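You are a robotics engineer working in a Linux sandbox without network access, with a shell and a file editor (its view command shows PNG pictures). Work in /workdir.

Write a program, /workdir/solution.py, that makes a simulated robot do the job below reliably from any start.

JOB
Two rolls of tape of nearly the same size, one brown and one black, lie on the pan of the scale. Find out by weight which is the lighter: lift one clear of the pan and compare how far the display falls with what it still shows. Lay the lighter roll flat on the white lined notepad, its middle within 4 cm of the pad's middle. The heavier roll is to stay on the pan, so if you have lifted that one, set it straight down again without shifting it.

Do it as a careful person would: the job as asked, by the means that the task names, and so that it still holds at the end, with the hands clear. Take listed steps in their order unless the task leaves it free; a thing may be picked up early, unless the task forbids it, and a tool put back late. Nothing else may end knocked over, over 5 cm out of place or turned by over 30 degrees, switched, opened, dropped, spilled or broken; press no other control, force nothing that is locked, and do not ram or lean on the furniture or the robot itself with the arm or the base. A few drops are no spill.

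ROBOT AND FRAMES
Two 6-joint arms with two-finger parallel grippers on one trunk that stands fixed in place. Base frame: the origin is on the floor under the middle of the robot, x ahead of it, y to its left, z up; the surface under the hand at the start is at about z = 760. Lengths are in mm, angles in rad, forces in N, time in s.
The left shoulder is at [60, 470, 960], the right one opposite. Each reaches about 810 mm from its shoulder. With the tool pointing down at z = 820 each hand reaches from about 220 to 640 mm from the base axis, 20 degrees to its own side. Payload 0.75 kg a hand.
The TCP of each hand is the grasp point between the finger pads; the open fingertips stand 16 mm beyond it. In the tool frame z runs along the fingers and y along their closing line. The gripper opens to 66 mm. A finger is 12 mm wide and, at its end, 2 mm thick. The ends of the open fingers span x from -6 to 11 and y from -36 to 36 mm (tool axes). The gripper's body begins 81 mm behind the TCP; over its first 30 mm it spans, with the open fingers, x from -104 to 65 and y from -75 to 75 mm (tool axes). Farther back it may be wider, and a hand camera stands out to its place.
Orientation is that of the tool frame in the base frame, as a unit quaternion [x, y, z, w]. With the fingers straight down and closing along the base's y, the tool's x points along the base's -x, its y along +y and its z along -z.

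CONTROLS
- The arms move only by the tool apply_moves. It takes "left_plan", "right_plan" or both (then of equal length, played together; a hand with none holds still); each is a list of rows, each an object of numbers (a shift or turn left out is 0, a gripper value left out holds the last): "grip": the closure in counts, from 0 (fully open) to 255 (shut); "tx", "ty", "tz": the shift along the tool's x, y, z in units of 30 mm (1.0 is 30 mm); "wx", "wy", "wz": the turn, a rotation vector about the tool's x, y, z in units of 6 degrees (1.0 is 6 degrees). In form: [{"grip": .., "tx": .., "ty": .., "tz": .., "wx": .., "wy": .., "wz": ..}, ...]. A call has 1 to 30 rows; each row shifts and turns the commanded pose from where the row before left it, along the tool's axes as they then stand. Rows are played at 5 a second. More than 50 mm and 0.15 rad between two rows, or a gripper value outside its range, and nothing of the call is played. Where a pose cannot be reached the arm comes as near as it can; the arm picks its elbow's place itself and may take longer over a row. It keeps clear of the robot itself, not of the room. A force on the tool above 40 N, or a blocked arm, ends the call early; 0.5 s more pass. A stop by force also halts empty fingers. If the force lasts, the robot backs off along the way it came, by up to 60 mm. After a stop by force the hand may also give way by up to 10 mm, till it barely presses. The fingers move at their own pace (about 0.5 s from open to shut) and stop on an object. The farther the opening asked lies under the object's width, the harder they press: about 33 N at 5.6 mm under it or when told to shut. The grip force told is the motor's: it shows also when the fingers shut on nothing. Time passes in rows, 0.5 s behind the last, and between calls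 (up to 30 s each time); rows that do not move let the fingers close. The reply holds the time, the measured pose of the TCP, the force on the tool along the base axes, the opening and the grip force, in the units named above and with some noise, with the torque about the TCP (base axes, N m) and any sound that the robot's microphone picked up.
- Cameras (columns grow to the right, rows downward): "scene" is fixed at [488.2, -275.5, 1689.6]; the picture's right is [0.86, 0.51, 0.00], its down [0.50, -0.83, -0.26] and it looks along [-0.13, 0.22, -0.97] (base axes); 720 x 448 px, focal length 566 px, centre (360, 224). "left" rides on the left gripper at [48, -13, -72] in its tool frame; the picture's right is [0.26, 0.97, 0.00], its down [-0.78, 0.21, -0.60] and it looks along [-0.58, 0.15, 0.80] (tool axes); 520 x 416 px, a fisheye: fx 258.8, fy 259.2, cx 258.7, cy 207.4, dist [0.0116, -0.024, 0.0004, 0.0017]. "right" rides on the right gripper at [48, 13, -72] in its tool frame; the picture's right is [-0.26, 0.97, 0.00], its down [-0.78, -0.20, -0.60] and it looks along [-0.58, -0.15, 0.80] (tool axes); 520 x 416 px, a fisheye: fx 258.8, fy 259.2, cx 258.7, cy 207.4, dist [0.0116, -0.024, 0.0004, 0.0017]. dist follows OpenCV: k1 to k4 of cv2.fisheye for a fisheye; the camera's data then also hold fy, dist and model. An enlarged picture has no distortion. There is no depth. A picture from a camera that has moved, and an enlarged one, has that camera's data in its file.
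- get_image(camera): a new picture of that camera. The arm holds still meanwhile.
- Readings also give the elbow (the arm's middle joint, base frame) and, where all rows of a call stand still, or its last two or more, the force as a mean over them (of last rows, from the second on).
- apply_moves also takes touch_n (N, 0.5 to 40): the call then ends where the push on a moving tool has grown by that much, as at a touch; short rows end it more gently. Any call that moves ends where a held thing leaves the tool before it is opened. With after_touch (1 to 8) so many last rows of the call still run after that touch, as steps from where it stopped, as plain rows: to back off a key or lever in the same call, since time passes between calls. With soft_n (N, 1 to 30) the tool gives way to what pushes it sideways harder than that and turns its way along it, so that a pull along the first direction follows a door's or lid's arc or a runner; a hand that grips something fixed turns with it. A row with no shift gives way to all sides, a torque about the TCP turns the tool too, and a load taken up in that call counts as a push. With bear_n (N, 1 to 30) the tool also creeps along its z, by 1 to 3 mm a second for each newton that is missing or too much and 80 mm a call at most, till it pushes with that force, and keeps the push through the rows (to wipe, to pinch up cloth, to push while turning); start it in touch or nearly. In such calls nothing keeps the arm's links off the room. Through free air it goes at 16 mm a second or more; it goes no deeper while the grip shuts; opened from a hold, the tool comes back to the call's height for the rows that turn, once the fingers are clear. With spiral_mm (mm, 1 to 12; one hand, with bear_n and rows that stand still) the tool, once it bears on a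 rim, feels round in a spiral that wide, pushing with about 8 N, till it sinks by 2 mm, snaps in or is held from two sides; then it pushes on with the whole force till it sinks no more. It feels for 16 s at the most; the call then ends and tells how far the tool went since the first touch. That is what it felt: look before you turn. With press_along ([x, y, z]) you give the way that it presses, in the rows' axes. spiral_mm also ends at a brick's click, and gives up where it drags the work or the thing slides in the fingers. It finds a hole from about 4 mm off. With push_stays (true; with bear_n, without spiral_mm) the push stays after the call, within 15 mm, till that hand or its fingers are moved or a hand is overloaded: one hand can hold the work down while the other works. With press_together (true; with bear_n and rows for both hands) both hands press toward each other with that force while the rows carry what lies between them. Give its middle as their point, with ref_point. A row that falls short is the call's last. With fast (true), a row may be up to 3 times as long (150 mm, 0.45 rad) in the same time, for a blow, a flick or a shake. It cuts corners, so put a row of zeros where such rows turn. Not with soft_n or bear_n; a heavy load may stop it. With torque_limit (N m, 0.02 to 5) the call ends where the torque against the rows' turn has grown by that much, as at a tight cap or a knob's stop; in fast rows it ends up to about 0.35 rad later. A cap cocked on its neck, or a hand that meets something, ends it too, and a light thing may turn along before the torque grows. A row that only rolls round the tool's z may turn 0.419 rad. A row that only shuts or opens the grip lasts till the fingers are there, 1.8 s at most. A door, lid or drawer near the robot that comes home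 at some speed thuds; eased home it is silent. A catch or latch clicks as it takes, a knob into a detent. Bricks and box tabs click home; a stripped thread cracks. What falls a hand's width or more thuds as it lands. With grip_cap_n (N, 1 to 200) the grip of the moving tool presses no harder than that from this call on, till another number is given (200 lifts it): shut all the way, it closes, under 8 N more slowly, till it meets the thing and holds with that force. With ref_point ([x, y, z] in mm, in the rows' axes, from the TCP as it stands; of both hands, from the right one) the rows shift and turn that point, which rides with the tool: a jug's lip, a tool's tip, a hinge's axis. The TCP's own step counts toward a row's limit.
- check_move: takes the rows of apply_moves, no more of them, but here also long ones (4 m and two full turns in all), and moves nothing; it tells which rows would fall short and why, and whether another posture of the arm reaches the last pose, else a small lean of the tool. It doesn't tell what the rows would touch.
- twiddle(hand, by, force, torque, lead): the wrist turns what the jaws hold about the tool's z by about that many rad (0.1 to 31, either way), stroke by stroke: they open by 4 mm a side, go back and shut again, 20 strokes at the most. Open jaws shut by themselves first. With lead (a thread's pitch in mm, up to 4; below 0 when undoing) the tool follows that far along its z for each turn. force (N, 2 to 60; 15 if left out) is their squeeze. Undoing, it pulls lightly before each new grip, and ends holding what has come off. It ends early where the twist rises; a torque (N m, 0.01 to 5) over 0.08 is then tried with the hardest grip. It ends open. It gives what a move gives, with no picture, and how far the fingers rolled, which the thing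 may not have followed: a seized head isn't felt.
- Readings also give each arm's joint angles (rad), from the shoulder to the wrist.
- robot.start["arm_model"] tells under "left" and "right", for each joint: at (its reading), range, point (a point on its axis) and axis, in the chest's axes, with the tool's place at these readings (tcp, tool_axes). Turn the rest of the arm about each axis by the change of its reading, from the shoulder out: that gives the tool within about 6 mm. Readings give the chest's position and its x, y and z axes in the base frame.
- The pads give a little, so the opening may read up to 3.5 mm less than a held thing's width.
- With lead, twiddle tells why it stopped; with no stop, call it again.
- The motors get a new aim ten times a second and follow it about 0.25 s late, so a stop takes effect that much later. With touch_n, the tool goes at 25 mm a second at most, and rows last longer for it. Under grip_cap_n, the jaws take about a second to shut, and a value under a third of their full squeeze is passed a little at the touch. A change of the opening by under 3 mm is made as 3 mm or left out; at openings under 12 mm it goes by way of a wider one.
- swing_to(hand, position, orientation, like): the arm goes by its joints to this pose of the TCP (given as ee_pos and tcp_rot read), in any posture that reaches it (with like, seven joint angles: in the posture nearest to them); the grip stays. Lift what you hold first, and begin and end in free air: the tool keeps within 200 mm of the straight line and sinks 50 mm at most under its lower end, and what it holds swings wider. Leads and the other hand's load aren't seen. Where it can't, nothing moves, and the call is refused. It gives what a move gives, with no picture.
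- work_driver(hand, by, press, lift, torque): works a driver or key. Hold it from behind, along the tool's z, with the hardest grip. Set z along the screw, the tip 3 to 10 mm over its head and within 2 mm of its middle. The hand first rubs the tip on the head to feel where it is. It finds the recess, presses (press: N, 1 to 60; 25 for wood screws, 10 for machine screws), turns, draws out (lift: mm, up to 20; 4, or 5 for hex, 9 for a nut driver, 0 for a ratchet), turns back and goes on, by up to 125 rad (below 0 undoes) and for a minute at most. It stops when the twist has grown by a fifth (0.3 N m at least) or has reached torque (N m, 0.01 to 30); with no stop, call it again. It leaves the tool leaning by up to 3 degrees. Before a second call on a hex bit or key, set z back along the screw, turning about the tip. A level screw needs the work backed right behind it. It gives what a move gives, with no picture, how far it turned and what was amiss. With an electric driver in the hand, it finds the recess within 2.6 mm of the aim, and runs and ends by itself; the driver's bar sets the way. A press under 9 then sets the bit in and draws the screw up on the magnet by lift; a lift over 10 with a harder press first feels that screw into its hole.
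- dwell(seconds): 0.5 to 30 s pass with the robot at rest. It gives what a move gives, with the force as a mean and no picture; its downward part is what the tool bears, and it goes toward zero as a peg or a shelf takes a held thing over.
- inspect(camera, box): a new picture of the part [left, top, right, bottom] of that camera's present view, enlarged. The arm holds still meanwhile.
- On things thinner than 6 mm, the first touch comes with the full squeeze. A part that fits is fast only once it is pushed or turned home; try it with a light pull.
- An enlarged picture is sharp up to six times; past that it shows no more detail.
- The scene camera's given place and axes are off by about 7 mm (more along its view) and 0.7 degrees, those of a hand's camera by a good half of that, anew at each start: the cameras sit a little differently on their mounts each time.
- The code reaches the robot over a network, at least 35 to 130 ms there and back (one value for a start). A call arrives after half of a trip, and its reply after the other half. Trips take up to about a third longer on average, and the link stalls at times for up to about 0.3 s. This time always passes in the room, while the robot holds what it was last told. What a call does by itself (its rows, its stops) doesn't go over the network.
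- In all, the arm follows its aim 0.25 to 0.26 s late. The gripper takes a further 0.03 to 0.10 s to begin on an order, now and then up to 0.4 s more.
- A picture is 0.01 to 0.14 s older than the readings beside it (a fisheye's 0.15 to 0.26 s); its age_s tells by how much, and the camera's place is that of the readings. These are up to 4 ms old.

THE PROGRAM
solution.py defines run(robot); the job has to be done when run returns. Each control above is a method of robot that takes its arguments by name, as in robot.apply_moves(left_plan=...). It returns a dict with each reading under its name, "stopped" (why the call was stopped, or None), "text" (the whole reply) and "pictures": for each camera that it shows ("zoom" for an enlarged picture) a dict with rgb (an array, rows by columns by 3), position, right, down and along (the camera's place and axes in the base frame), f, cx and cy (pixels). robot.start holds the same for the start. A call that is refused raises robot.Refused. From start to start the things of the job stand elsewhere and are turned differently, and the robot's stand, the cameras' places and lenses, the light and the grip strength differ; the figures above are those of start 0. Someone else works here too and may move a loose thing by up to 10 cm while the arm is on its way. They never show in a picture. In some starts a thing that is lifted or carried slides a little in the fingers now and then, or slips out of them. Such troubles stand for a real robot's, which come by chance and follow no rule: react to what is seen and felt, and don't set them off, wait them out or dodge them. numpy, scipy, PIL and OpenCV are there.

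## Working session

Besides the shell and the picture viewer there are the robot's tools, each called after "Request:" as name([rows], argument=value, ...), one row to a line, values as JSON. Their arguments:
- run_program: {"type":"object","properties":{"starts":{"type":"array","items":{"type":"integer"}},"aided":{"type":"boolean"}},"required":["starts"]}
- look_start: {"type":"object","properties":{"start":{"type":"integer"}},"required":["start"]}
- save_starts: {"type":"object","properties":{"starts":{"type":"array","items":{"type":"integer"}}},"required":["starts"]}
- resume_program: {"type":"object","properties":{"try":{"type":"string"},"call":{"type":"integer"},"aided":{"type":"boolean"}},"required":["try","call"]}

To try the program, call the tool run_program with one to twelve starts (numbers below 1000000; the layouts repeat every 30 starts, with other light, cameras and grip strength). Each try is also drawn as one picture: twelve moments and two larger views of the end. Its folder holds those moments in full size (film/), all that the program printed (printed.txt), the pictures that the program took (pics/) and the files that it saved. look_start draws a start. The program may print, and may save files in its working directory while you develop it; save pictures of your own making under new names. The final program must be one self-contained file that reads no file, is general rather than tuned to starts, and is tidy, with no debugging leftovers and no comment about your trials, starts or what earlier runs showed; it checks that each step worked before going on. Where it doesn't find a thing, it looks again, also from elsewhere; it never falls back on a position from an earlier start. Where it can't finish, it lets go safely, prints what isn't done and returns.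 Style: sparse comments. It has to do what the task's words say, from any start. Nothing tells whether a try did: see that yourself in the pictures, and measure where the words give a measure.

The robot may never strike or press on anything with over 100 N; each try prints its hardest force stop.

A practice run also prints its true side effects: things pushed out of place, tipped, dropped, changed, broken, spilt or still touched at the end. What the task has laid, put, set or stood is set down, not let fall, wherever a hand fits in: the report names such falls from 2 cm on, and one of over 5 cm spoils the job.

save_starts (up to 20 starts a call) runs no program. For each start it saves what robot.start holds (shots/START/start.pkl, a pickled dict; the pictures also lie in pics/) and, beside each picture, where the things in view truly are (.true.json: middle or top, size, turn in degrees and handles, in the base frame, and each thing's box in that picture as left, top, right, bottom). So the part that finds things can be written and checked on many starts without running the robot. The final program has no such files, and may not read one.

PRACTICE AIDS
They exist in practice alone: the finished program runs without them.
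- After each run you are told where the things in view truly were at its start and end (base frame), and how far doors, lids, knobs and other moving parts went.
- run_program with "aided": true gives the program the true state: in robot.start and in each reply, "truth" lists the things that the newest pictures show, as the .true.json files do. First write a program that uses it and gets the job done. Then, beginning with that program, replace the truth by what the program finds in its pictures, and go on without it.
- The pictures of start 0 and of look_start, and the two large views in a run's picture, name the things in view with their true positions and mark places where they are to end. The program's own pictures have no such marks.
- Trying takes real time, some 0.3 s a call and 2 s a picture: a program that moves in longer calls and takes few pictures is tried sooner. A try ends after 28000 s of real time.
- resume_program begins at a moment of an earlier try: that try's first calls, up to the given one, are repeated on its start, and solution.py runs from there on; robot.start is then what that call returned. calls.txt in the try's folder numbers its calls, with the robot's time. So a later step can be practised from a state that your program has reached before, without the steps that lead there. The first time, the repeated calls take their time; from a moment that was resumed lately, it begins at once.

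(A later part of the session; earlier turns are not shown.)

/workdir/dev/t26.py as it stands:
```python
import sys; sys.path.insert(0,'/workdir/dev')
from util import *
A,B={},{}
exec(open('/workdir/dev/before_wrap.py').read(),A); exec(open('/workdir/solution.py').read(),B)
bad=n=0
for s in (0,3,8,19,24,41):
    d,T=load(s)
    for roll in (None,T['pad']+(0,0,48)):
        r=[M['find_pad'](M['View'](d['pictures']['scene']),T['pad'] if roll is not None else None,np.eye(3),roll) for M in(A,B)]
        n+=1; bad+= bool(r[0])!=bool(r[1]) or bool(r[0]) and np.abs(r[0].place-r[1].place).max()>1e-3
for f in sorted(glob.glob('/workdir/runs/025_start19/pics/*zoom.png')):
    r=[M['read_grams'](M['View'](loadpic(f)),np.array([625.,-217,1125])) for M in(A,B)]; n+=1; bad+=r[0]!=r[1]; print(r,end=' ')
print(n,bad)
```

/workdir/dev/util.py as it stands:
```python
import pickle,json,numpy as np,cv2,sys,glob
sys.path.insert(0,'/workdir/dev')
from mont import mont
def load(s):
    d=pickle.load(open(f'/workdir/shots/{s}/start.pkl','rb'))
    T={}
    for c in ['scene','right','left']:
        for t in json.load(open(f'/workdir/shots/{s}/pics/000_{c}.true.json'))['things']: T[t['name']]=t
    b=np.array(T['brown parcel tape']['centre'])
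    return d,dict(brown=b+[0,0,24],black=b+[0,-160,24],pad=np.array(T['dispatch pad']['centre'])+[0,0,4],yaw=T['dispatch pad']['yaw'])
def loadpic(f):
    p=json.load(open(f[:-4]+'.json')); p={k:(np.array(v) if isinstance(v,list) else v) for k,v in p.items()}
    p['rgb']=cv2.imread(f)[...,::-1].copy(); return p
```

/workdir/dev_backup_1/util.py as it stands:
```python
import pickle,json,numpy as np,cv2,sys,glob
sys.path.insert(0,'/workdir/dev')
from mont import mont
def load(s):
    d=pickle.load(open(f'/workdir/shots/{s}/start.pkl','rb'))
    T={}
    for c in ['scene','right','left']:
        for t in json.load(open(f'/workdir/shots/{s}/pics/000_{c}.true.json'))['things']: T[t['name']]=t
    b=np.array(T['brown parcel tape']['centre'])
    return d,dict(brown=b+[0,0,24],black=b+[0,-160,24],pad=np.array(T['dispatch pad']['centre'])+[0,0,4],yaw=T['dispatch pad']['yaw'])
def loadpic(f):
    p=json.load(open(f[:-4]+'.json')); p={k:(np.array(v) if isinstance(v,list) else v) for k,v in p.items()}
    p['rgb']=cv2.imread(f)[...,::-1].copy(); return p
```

Request:
run_program(starts=[2010,2011,2012,2013,2014,2015,2016,2017,2018,2019])

```text
start 2010: the program ran to its end; ended at 56 s after 47 calls; force stops 0; side effects: none; picture: runs/031_start2010/film.png
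truly, at the start (base frame, mm): brown parcel tape middle [540.0, -203.0, 889.0], turned -90.0 degrees; dispatch pad middle [411.0, -22.0, 764.0], turned -89.0 degrees; duct tape middle [540.0, -363.0, 889.0], turned -90.0 degrees; parcel scale tare button middle [396.0, -343.0, 824.0], slid to -0.0 (shut 0.0, open 2.0); parcel scale middle [540.0, -283.0, 970.0], turned -90.0 degrees; amber parcel tape middle [368.0, 279.0, 782.0], turned -90.0 degrees; mat grip pack middle [513.0, 251.0, 776.0], turned -93.0 degrees; shipping label middle [555.0, 65.0, 761.0], its own corners [[514.0, 2.0, 761.0], [590.0, -2.0, 761.0], [596.0, 128.0, 761.0], [520.0, 132.0, 761.0]], 100% lying open; mat grip pack middle [509.0, 251.0, 768.0], turned -93.0 degrees; black divider board middle [522.0, 347.0, 835.0], turned -111.0 degrees; yellow parcel tape middle [386.0, 384.0, 784.0], turned -90.0 degrees; mat grip pack middle [511.0, 296.0, 776.0], turned -93.0 degrees
truly, at the end (base frame, mm): brown parcel tape middle [415.0, -21.0, 792.0], turned -80.0 degrees; dispatch pad middle [411.0, -22.0, 764.0], turned -89.0 degrees; parcel scale tare button middle [396.0, -343.0, 824.0], slid to -0.0 (shut 0.0, open 2.0); yellow parcel tape middle [386.0, 384.0, 784.0], turned -90.0 degrees; duct tape middle [540.0, -363.0, 889.0], turned -90.0 degrees; black divider board middle [522.0, 347.0, 835.0], turned -111.0 degrees; amber parcel tape middle [368.0, 279.0, 782.0], turned -90.0 degrees; mat grip pack middle [521.0, 340.0, 776.0], turned -93.0 degrees; mat grip pack middle [517.0, 340.0, 768.0], turned -93.0 degrees
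truly, parts that move: parcel scale tare button slides from 0 (shut) to 2 (open) mm: -0 at the start, -0 to -0 on the way, -0 at the end; top drawer unit drawer slides from 0 (shut) to 455 (open) mm: 0 at the start, 0 to 0 on the way, 0 at the end
The brown roll weighs 200 g, the black one 240 g.
The brown roll lies 4 mm from the notepad's middle.
The black roll lies on the pan.

start 2011: the program ran to its end; ended at 62 s after 51 calls; force stops 0; side effects: none; picture: runs/031_start2011/film.png
truly, at the start (base frame, mm): brown parcel tape middle [540.0, -326.0, 889.0], turned -90.0 degrees; dispatch pad middle [414.0, -32.0, 764.0], turned -167.0 degrees; black divider board middle [522.0, 397.0, 835.0], turned -112.0 degrees; yellow parcel tape middle [386.0, 434.0, 784.0], turned -90.0 degrees; white ballpoint pen middle [433.0, 491.0, 766.0], turned -93.0 degrees; mat grip pack middle [520.0, 434.0, 776.0], turned -93.0 degrees; amber parcel tape middle [368.0, 329.0, 782.0], turned -90.0 degrees; mat grip pack middle [521.0, 390.0, 776.0], turned -93.0 degrees; mat grip pack middle [511.0, 346.0, 776.0], turned -93.0 degrees; black grip box middle [547.0, 367.0, 797.0], turned -93.0 degrees; white ballpoint pen middle [583.0, 472.0, 766.0], turned -91.0 degrees; mat grip pack middle [513.0, 301.0, 776.0], turned -93.0 degrees; parcel scale tare button middle [396.0, -466.0, 824.0], slid to -0.0 (shut 0.0, open 2.0); duct tape middle [540.0, -486.0, 889.0], turned -90.0 degrees; white film roll middle [728.0, 415.0, 792.0], turned -90.0 degrees; parcel scale middle [540.0, -406.0, 970.0], turned -90.0 degrees
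truly, at the end (base frame, mm): brown parcel tape middle [408.0, -28.0, 792.0], turned -58.0 degrees; dispatch pad middle [414.0, -32.0, 764.0], turned -167.0 degrees; parcel scale tare button middle [396.0, -466.0, 824.0], slid to -0.0 (shut 0.0, open 2.0); duct tape middle [540.0, -486.0, 889.0], turned -90.0 degrees; parcel scale middle [540.0, -406.0, 970.0], turned -90.0 degrees; black grip box middle [547.0, 367.0, 797.0], turned -93.0 degrees
truly, parts that move: parcel scale tare button slides from 0 (shut) to 2 (open) mm: -0 at the start, -0 to -0 on the way, -0 at the end; top drawer unit drawer slides from 0 (shut) to 455 (open) mm: 0 at the start, 0 to 0 on the way, 0 at the end; stapler arm turns from 0 (shut) to 9 (open) degrees: -0 at the start, -0 to -0 on the way, -0 at the end
The brown roll weighs 200 g, the black one 240 g.
The brown roll lies 8 mm from the notepad's middle.
The black roll lies on the pan.

start 2012: the program ran to its end; ended at 62 s after 48 calls; force stops 0; side effects: none; picture: runs/031_start2012/film.png
truly, at the start (base frame, mm): brown parcel tape middle [490.0, -321.0, 889.0], turned -90.0 degrees; dispatch pad middle [440.0, -38.0, 764.0], turned 79.0 degrees; black divider board middle [472.0, 397.0, 835.0], turned -111.0 degrees; yellow parcel tape middle [336.0, 434.0, 784.0], turned -90.0 degrees; duct tape middle [490.0, -481.0, 889.0], turned -90.0 degrees; parcel scale middle [490.0, -401.0, 970.0], turned -90.0 degrees; mat grip pack middle [469.0, 435.0, 776.0], turned -93.0 degrees; parcel scale tare button middle [346.0, -461.0, 824.0], slid to -0.0 (shut 0.0, open 2.0); white ballpoint pen middle [382.0, 491.0, 766.0], turned -93.0 degrees; mat grip pack middle [471.0, 390.0,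 776.0], turned -93.0 degrees; black grip box middle [497.0, 367.0, 797.0], turned -93.0 degrees; mat grip pack middle [461.0, 346.0, 776.0], turned -93.0 degrees; amber parcel tape middle [318.0, 329.0, 782.0], turned -90.0 degrees; white ballpoint pen middle [532.0, 473.0, 766.0], turned -91.0 degrees; mat grip pack middle [469.0, 345.0, 768.0], turned -93.0 degrees; mat grip pack middle [463.0, 301.0, 776.0], turned -93.0 degrees
truly, at the end (base frame, mm): brown parcel tape middle [429.0, -34.0, 792.0], turned -70.0 degrees; dispatch pad middle [440.0, -38.0, 764.0], turned 79.0 degrees; parcel scale tare button middle [346.0, -461.0, 824.0], slid to -0.0 (shut 0.0, open 2.0); duct tape middle [490.0, -481.0, 889.0], turned -90.0 degrees; yellow parcel tape middle [336.0, 434.0, 784.0], turned -90.0 degrees; white ballpoint pen middle [382.0, 491.0, 766.0], turned -93.0 degrees; black divider board middle [472.0, 397.0, 835.0], turned -111.0 degrees; parcel scale middle [490.0, -401.0, 970.0], turned -90.0 degrees; mat grip pack middle [469.0, 435.0, 776.0], turned -93.0 degrees; amber parcel tape middle [318.0, 329.0, 782.0], turned -90.0 degrees; mat grip pack middle [461.0, 346.0, 776.0], turned -93.0 degrees; black grip box middle [497.0, 367.0, 797.0], turned -93.0 degrees; mat grip pack middle [469.0, 345.0, 768.0], turned -93.0 degrees; mat grip pack middle [463.0, 301.0, 776.0], turned -93.0 degrees
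truly, parts that move: parcel scale tare button slides from 0 (shut) to 2 (open) mm: -0 at the start, -0 to -0 on the way, -0 at the end
The brown roll weighs 200 g, the black one 240 g.
The brown roll lies 11 mm from the notepad's middle.
The black roll lies on the pan.

start 2013: the program ran to its end; ended at 68 s after 56 calls; force stops 0; side effects: none; picture: runs/031_start2013/film.png
truly, at the start (base frame, mm): brown parcel tape middle [440.0, -100.0, 889.0], turned -90.0 degrees; dispatch pad middle [310.0, 110.0, 764.0], turned -90.0 degrees; parcel scale tare button middle [296.0, -240.0, 824.0], slid to -0.0 (shut 0.0, open 2.0); duct tape middle [440.0, -260.0, 889.0], turned -90.0 degrees; parcel scale middle [440.0, -180.0, 970.0], turned -90.0 degrees; shipping label middle [455.0, 115.0, 761.0], its own corners [[414.0, 52.0, 761.0], [490.0, 48.0, 761.0], [496.0, 178.0, 761.0], [420.0, 182.0, 761.0]], 100% lying open; amber parcel tape middle [268.0, 329.0, 782.0], turned -90.0 degrees; mat grip pack middle [413.0, 301.0, 776.0], turned -93.0 degrees; black divider board middle [422.0, 397.0, 835.0], turned -112.0 degrees; mat grip pack middle [411.0, 346.0, 776.0], turned -93.0 degrees; mat grip pack middle [419.0, 345.0, 768.0], turned -93.0 degrees; black grip box middle [447.0, 367.0, 797.0], turned -93.0 degrees; mat grip pack middle [421.0, 390.0, 776.0], turned -93.0 degrees; yellow parcel tape middle [286.0, 434.0, 784.0], turned -90.0 degrees; mat grip pack middle [417.0, 390.0, 768.0], turned -93.0 degrees; orange crayon marker middle [509.0, 356.0, 774.0], turned 177.0 degrees
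truly, at the end (base frame, mm): brown parcel tape middle [317.0, 116.0, 792.0], turned -36.0 degrees; dispatch pad middle [310.0, 110.0, 764.0], turned -90.0 degrees; yellow parcel tape middle [286.0, 434.0, 784.0], turned -90.0 degrees; black divider board middle [422.0, 397.0, 835.0], turned -112.0 degrees; mat grip pack middle [421.0, 390.0, 776.0], turned -93.0 degrees; amber parcel tape middle [268.0, 329.0, 782.0], turned -90.0 degrees; mat grip pack middle [417.0, 390.0, 768.0], turned -93.0 degrees; black grip box middle [447.0, 367.0, 797.0], turned -93.0 degrees; mat grip pack middle [411.0, 346.0, 776.0], turned -93.0 degrees; duct tape middle [440.0, -260.0, 889.0], turned -90.0 degrees; mat grip pack middle [419.0, 345.0, 768.0], turned -93.0 degrees; parcel scale tare button middle [296.0, -240.0, 824.0], slid to -0.0 (shut 0.0, open 2.0); mat grip pack middle [413.0, 301.0, 776.0], turned -93.0 degrees; orange crayon marker middle [509.0, 356.0, 774.0], turned 177.0 degrees; small white box middle [577.0, 443.0, 774.0], turned -94.0 degrees; grey doormat middle [519.0, 806.0, 775.0], its own corners [[134.0, 1101.0, 730.0], [130.0, 583.0, 731.0], [913.0, 526.0, 778.0], [929.0, 1011.0, 778.0]], 100% lying open
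truly, parts that move: parcel scale tare button slides from 0 (shut) to 2 (open) mm: -0 at the start, -0 to -0 on the way, -0 at the end
The brown roll weighs 200 g, the black one 240 g.
The brown roll lies 9 mm from the notepad's middle.
The black roll lies on the pan.

start 2014: the program ran to its end; ended at 70 s after 52 calls; force stops 0; side effects: none; picture: runs/031_start2014/film.png
truly, at the start (base frame, mm): brown parcel tape middle [490.0, -222.0, 889.0], turned -90.0 degrees; dispatch pad middle [371.0, -18.0, 764.0], turned 144.0 degrees; duct tape middle [490.0, -382.0, 889.0], turned -90.0 degrees; parcel scale middle [490.0, -302.0, 970.0], turned -90.0 degrees; parcel scale tare button middle [346.0, -362.0, 824.0], slid to -0.0 (shut 0.0, open 2.0); amber parcel tape middle [318.0, 279.0, 782.0], turned -90.0 degrees; shipping label middle [505.0, 65.0, 761.0], its own corners [[464.0, 2.0, 761.0], [540.0, -2.0, 761.0], [546.0, 128.0, 761.0], [470.0, 132.0, 761.0]], 100% lying open; mat grip pack middle [463.0, 251.0, 776.0], turned -93.0 degrees; black divider board middle [472.0, 347.0, 835.0], turned -112.0 degrees; mat grip pack middle [461.0, 296.0, 776.0], turned -93.0 degrees; mat grip pack middle [469.0, 295.0, 768.0], turned -93.0 degrees; yellow parcel tape middle [336.0, 384.0, 784.0], turned -90.0 degrees; black grip box middle [497.0, 317.0, 797.0], turned -93.0 degrees; mat grip pack middle [471.0, 340.0, 776.0], turned -93.0 degrees
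truly, at the end (base frame, mm): brown parcel tape middle [374.0, -17.0, 792.0], turned -67.0 degrees; dispatch pad middle [371.0, -18.0, 764.0], turned 144.0 degrees; parcel scale tare button middle [346.0, -362.0, 824.0], slid to -0.0 (shut 0.0, open 2.0); duct tape middle [490.0, -382.0, 889.0], turned -90.0 degrees; yellow parcel tape middle [336.0, 384.0, 784.0], turned -90.0 degrees; white ballpoint pen middle [383.0, 441.0, 766.0], turned -93.0 degrees; black divider board middle [472.0, 347.0, 835.0], turned -112.0 degrees; amber parcel tape middle [318.0, 279.0, 782.0], turned -90.0 degrees; mat grip pack middle [471.0, 340.0, 776.0], turned -93.0 degrees; parcel scale middle [490.0, -302.0, 970.0], turned -90.0 degrees; mat grip pack middle [461.0, 296.0, 776.0], turned -93.0 degrees; black grip box middle [497.0, 317.0, 797.0], turned -93.0 degrees; mat grip pack middle [469.0, 295.0, 768.0], turned -93.0 degrees; grey doormat middle [569.0, 756.0, 775.0], its own corners [[184.0, 1051.0, 730.0], [180.0, 533.0, 731.0], [963.0, 476.0, 778.0], [979.0, 961.0, 778.0]], 100% lying open
truly, parts that move: parcel scale tare button slides from 0 (shut) to 2 (open) mm: -0 at the start, -0 to -0 on the way, -0 at the end; top drawer unit drawer slides from 0 (shut) to 455 (open) mm: 0 at the start, 0 to 0 on the way, 0 at the end
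The brown roll weighs 200 g, the black one 240 g.
The brown roll lies 2 mm from the notepad's middle.
The black roll lies on the pan.

start 2015: the program ran to its end; ended at 66 s after 54 calls; force stops 0; side effects: none; picture: runs/031_start2015/film.png
truly, at the start (base frame, mm): brown parcel tape middle [490.0, -215.0, 889.0], turned -90.0 degrees; dispatch pad middle [340.0, -15.0, 764.0], turned 140.0 degrees; parcel scale tare button middle [346.0, -355.0, 824.0], slid to -0.0 (shut 0.0, open 2.0); duct tape middle [490.0, -375.0, 889.0], turned -90.0 degrees; shipping label middle [505.0, 65.0, 761.0], its own corners [[464.0, 2.0, 761.0], [540.0, -2.0, 761.0], [546.0, 128.0, 761.0], [470.0, 132.0, 761.0]], 100% lying open; amber parcel tape middle [318.0, 279.0, 782.0], turned -90.0 degrees; parcel scale middle [490.0, -295.0, 970.0], turned -90.0 degrees; mat grip pack middle [463.0, 251.0, 776.0], turned -93.0 degrees; mat grip pack middle [461.0, 296.0, 776.0], turned -93.0 degrees; black divider board middle [472.0, 347.0, 835.0], turned -112.0 degrees; mat grip pack middle [469.0, 295.0, 768.0], turned -93.0 degrees
truly, at the end (base frame, mm): brown parcel tape middle [335.0, -8.0, 792.0], turned -79.0 degrees; dispatch pad middle [340.0, -15.0, 764.0], turned 140.0 degrees; parcel scale tare button middle [346.0, -355.0, 824.0], slid to -0.0 (shut 0.0, open 2.0); duct tape middle [490.0, -375.0, 889.0], turned -90.0 degrees; yellow parcel tape middle [336.0, 384.0, 784.0], turned -90.0 degrees; black divider board middle [472.0, 347.0, 835.0], turned -112.0 degrees; amber parcel tape middle [318.0, 279.0, 782.0], turned -90.0 degrees; mat grip pack middle [471.0, 340.0, 776.0], turned -93.0 degrees; parcel scale middle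 [490.0, -295.0, 970.0], turned -90.0 degrees; mat grip pack middle [461.0, 296.0, 776.0], turned -93.0 degrees; black grip box middle [497.0, 317.0, 797.0], turned -93.0 degrees; mat grip pack middle [469.0, 295.0, 768.0], turned -93.0 degrees; grey doormat middle [569.0, 756.0, 775.0], its own corners [[184.0, 1051.0, 730.0], [180.0, 533.0, 731.0], [963.0, 476.0, 778.0], [979.0, 961.0, 778.0]], 100% lying open
truly, parts that move: parcel scale tare button slides from 0 (shut) to 2 (open) mm: -0 at the start, -0 to -0 on the way, -0 at the end
The brown roll weighs 200 g, the black one 240 g.
The brown roll lies 8 mm from the notepad's middle.
The black roll lies on the pan.

start 2016: the program ran to its end; ended at 58 s after 48 calls; force stops 0; side effects: none; picture: runs/031_start2016/film.png
truly, at the start (base frame, mm): brown parcel tape middle [540.0, -186.0, 889.0], turned -90.0 degrees; dispatch pad middle [352.0, -9.0, 764.0], turned 177.0 degrees; parcel scale tare button middle [396.0, -326.0, 824.0], slid to -0.0 (shut 0.0, open 2.0); duct tape middle [540.0, -346.0, 889.0], turned -90.0 degrees; parcel scale middle [540.0, -266.0, 970.0], turned -90.0 degrees; amber parcel tape middle [368.0, 279.0, 782.0], turned -90.0 degrees; shipping label middle [555.0, 65.0, 761.0], its own corners [[514.0, 2.0, 761.0], [590.0, -2.0, 761.0], [596.0, 128.0, 761.0], [520.0, 132.0, 761.0]], 100% lying open; mat grip pack middle [513.0, 251.0, 776.0], turned -93.0 degrees; mat grip pack middle [511.0, 296.0, 776.0], turned -93.0 degrees; black divider board middle [522.0, 347.0, 835.0], turned -111.0 degrees; yellow parcel tape middle [386.0, 384.0, 784.0], turned -90.0 degrees; mat grip pack middle [519.0, 295.0, 768.0], turned -93.0 degrees
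truly, at the end (base frame, mm): brown parcel tape middle [347.0, -14.0, 792.0], turned -68.0 degrees; dispatch pad middle [352.0, -9.0, 764.0], turned 177.0 degrees; yellow parcel tape middle [386.0, 384.0, 784.0], turned -90.0 degrees; parcel scale tare button middle [396.0, -326.0, 824.0], slid to -0.0 (shut 0.0, open 2.0); duct tape middle [540.0, -346.0, 889.0], turned -90.0 degrees; black divider board middle [522.0, 347.0, 835.0], turned -111.0 degrees; amber parcel tape middle [368.0, 279.0, 782.0], turned -90.0 degrees; mat grip pack middle [521.0, 340.0, 776.0], turned -93.0 degrees
truly, parts that move: parcel scale tare button slides from 0 (shut) to 2 (open) mm: -0 at the start, -0 to -0 on the way, -0 at the end; top drawer unit drawer slides from 0 (shut) to 455 (open) mm: 0 at the start, 0 to 0 on the way, 0 at the end
The brown roll weighs 200 g, the black one 240 g.
The brown roll lies 8 mm from the notepad's middle.
The black roll lies on the pan.

start 2017: the program ran to its end; ended at 69 s after 52 calls; force stops 0; side effects: none; picture: runs/031_start2017/film.png
truly, at the start (base frame, mm): brown parcel tape middle [590.0, -167.0, 889.0], turned -90.0 degrees; dispatch pad middle [429.0, 20.0, 764.0], turned 19.0 degrees; amber parcel tape middle [418.0, 329.0, 782.0], turned -90.0 degrees
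truly, at the end (base frame, mm): brown parcel tape middle [424.0, 13.0, 792.0], turned -82.0 degrees; dispatch pad middle [429.0, 20.0, 764.0], turned 19.0 degrees; parcel scale tare button middle [446.0, -307.0, 824.0], slid to -0.0 (shut 0.0, open 2.0); amber parcel tape middle [418.0, 329.0, 782.0], turned -90.0 degrees; black divider board middle [572.0, 397.0, 835.0], turned -111.0 degrees; duct tape middle [590.0, -327.0, 889.0], turned -90.0 degrees; mat grip pack middle [571.0, 390.0, 776.0], turned -93.0 degrees
truly, parts that move: parcel scale tare button slides from 0 (shut) to 2 (open) mm: -0 at the start, -0 to -0 on the way, -0 at the end; top drawer unit drawer slides from 0 (shut) to 455 (open) mm: 0 at the start, 0 to 0 on the way, 0 at the end; stapler arm turns from 0 (shut) to 9 (open) degrees: -0 at the start, -0 to -0 on the way, -0 at the end
The brown roll weighs 200 g, the black one 240 g.
The brown roll lies 9 mm from the notepad's middle.
The black roll lies on the pan.

start 2018: the program ran to its end; ended at 62 s after 48 calls; force stops 0; side effects: none; picture: runs/031_start2018/film.png
truly, at the start (base frame, mm): brown parcel tape middle [440.0, -220.0, 889.0], turned -90.0 degrees; dispatch pad middle [319.0, -26.0, 764.0], turned -42.0 degrees; duct tape middle [440.0, -380.0, 889.0], turned -90.0 degrees; parcel scale tare button middle [296.0, -360.0, 824.0], slid to -0.0 (shut 0.0, open 2.0); parcel scale middle [440.0, -300.0, 970.0], turned -90.0 degrees; shipping label middle [505.0, 115.0, 761.0], its own corners [[464.0, 52.0, 761.0], [540.0, 48.0, 761.0], [546.0, 178.0, 761.0], [470.0, 182.0, 761.0]], 100% lying open; amber parcel tape middle [318.0, 329.0, 782.0], turned -90.0 degrees; mat grip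 pack middle [463.0, 301.0, 776.0], turned -93.0 degrees
truly, at the end (base frame, mm): brown parcel tape middle [307.0, -26.0, 792.0], turned -59.0 degrees; dispatch pad middle [319.0, -26.0, 764.0], turned -42.0 degrees; duct tape middle [440.0, -380.0, 889.0], turned -90.0 degrees; yellow parcel tape middle [336.0, 434.0, 784.0], turned -90.0 degrees; parcel scale tare button middle [296.0, -360.0, 824.0], slid to -0.0 (shut 0.0, open 2.0); black divider board middle [472.0, 397.0, 835.0], turned -111.0 degrees; amber parcel tape middle [318.0, 329.0, 782.0], turned -90.0 degrees; mat grip pack middle [471.0, 390.0, 776.0], turned -93.0 degrees; mat grip pack middle [467.0, 390.0, 768.0], turned -93.0 degrees; parcel scale middle [440.0, -300.0, 970.0], turned -90.0 degrees; mat grip pack middle [461.0, 346.0, 776.0], turned -93.0 degrees; black grip box middle [497.0, 367.0, 797.0], turned -93.0 degrees; mat grip pack middle [469.0, 345.0, 768.0], turned -93.0 degrees; mat grip pack middle [463.0, 301.0, 776.0], turned -93.0 degrees
truly, parts that move: parcel scale tare button slides from 0 (shut) to 2 (open) mm: -0 at the start, -0 to -0 on the way, -0 at the end
The brown roll weighs 200 g, the black one 240 g.
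The brown roll lies 11 mm from the notepad's middle.
The black roll lies on the pan.

start 2019: the program ran to its end; ended at 91 s after 62 calls; force stops 0; side effects: none; picture: runs/031_start2019/film.png
truly, at the start (base frame, mm): brown parcel tape middle [490.0, -218.0, 889.0], turned -90.0 degrees; dispatch pad middle [347.0, -34.0, 764.0], turned 106.0 degrees; duct tape middle [490.0, -378.0, 889.0], turned -90.0 degrees; parcel scale tare button middle [346.0, -358.0, 824.0], slid to -0.0 (shut 0.0, open 2.0); shipping label middle [505.0, 65.0, 761.0], its own corners [[464.0, 2.0, 761.0], [540.0, -2.0, 761.0], [546.0, 128.0, 761.0], [470.0, 132.0, 761.0]], 100% lying open; parcel scale middle [490.0, -298.0, 970.0], turned -90.0 degrees; amber parcel tape middle [318.0, 279.0, 782.0], turned -90.0 degrees; mat grip pack middle [463.0, 251.0, 776.0], turned -93.0 degrees; mat grip pack middle [461.0, 296.0, 776.0], turned -93.0 degrees; black divider board middle [472.0, 347.0, 835.0], turned -111.0 degrees; mat grip pack middle [469.0, 295.0, 768.0], turned -93.0 degrees
truly, at the end (base frame, mm): brown parcel tape middle [350.0, -38.0, 792.0], turned -101.0 degrees; dispatch pad middle [347.0, -34.0, 764.0], turned 106.0 degrees; parcel scale tare button middle [346.0, -358.0, 824.0], slid to -0.0 (shut 0.0, open 2.0); duct tape middle [490.0, -378.0, 889.0], turned -90.0 degrees; yellow parcel tape middle [336.0, 384.0, 784.0], turned -90.0 degrees; black divider board middle [472.0, 347.0, 835.0], turned -111.0 degrees; parcel scale middle [490.0, -298.0, 970.0], turned -90.0 degrees; amber parcel tape middle [318.0, 279.0, 782.0], turned -90.0 degrees; mat grip pack middle [471.0, 340.0, 776.0], turned -93.0 degrees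; mat grip pack middle [467.0, 340.0, 768.0], turned -93.0 degrees; mat grip pack middle [461.0, 296.0, 776.0], turned -93.0 degrees; black grip box middle [497.0, 317.0, 797.0], turned -93.0 degrees
truly, parts that move: parcel scale tare button slides from 0 (shut) to 2 (open) mm: -0 at the start, -0 to -0 on the way, -0 at the end
The brown roll weighs 200 g, the black one 240 g.
The brown roll lies 5 mm from the notepad's middle.
The black roll lies on the pan.
```

```bash
cd /workdir && sed -i 's/(0,3,8,19,24,41)/(0,3,8,19,24)/' dev/t26.py && python3 dev/t26.py; cat > dev/t27.py <<'E'
import sys,glob
for d in sorted(glob.glob(f'/workdir/runs/{sys.argv[1]}_start*')):
    print(d.split('/')[-1], ''.join(f.split('_')[-1][0] for f in sorted(glob.glob(d+'/pics/*.png'))[3:]))
E
python3 dev/t27.py 031
```

```text
[440, 440] [440, 440] [240, 240] [240, 240] [240, 240] [240, 240] 16 0
031_start2010 ssslzzrrzzzzsrsss
031_start2011 ssslzzrrzzzzsrsss
031_start2012 ssslzzrrzzzzsrsss
031_start2013 ssslzzrrrrrzzzzsrsss
031_start2014 sssslzzrrzzzzsrsss
031_start2015 ssslzzrrrrrzzzzsrsss
031_start2016 ssslzzrrzzzzsrsss
031_start2017 ssslzzrrrrrzzzzsrsss
031_start2018 ssslzzrrzzzzsrsss
031_start2019 sssrslzzrrrrrzzzzsrssssr
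```

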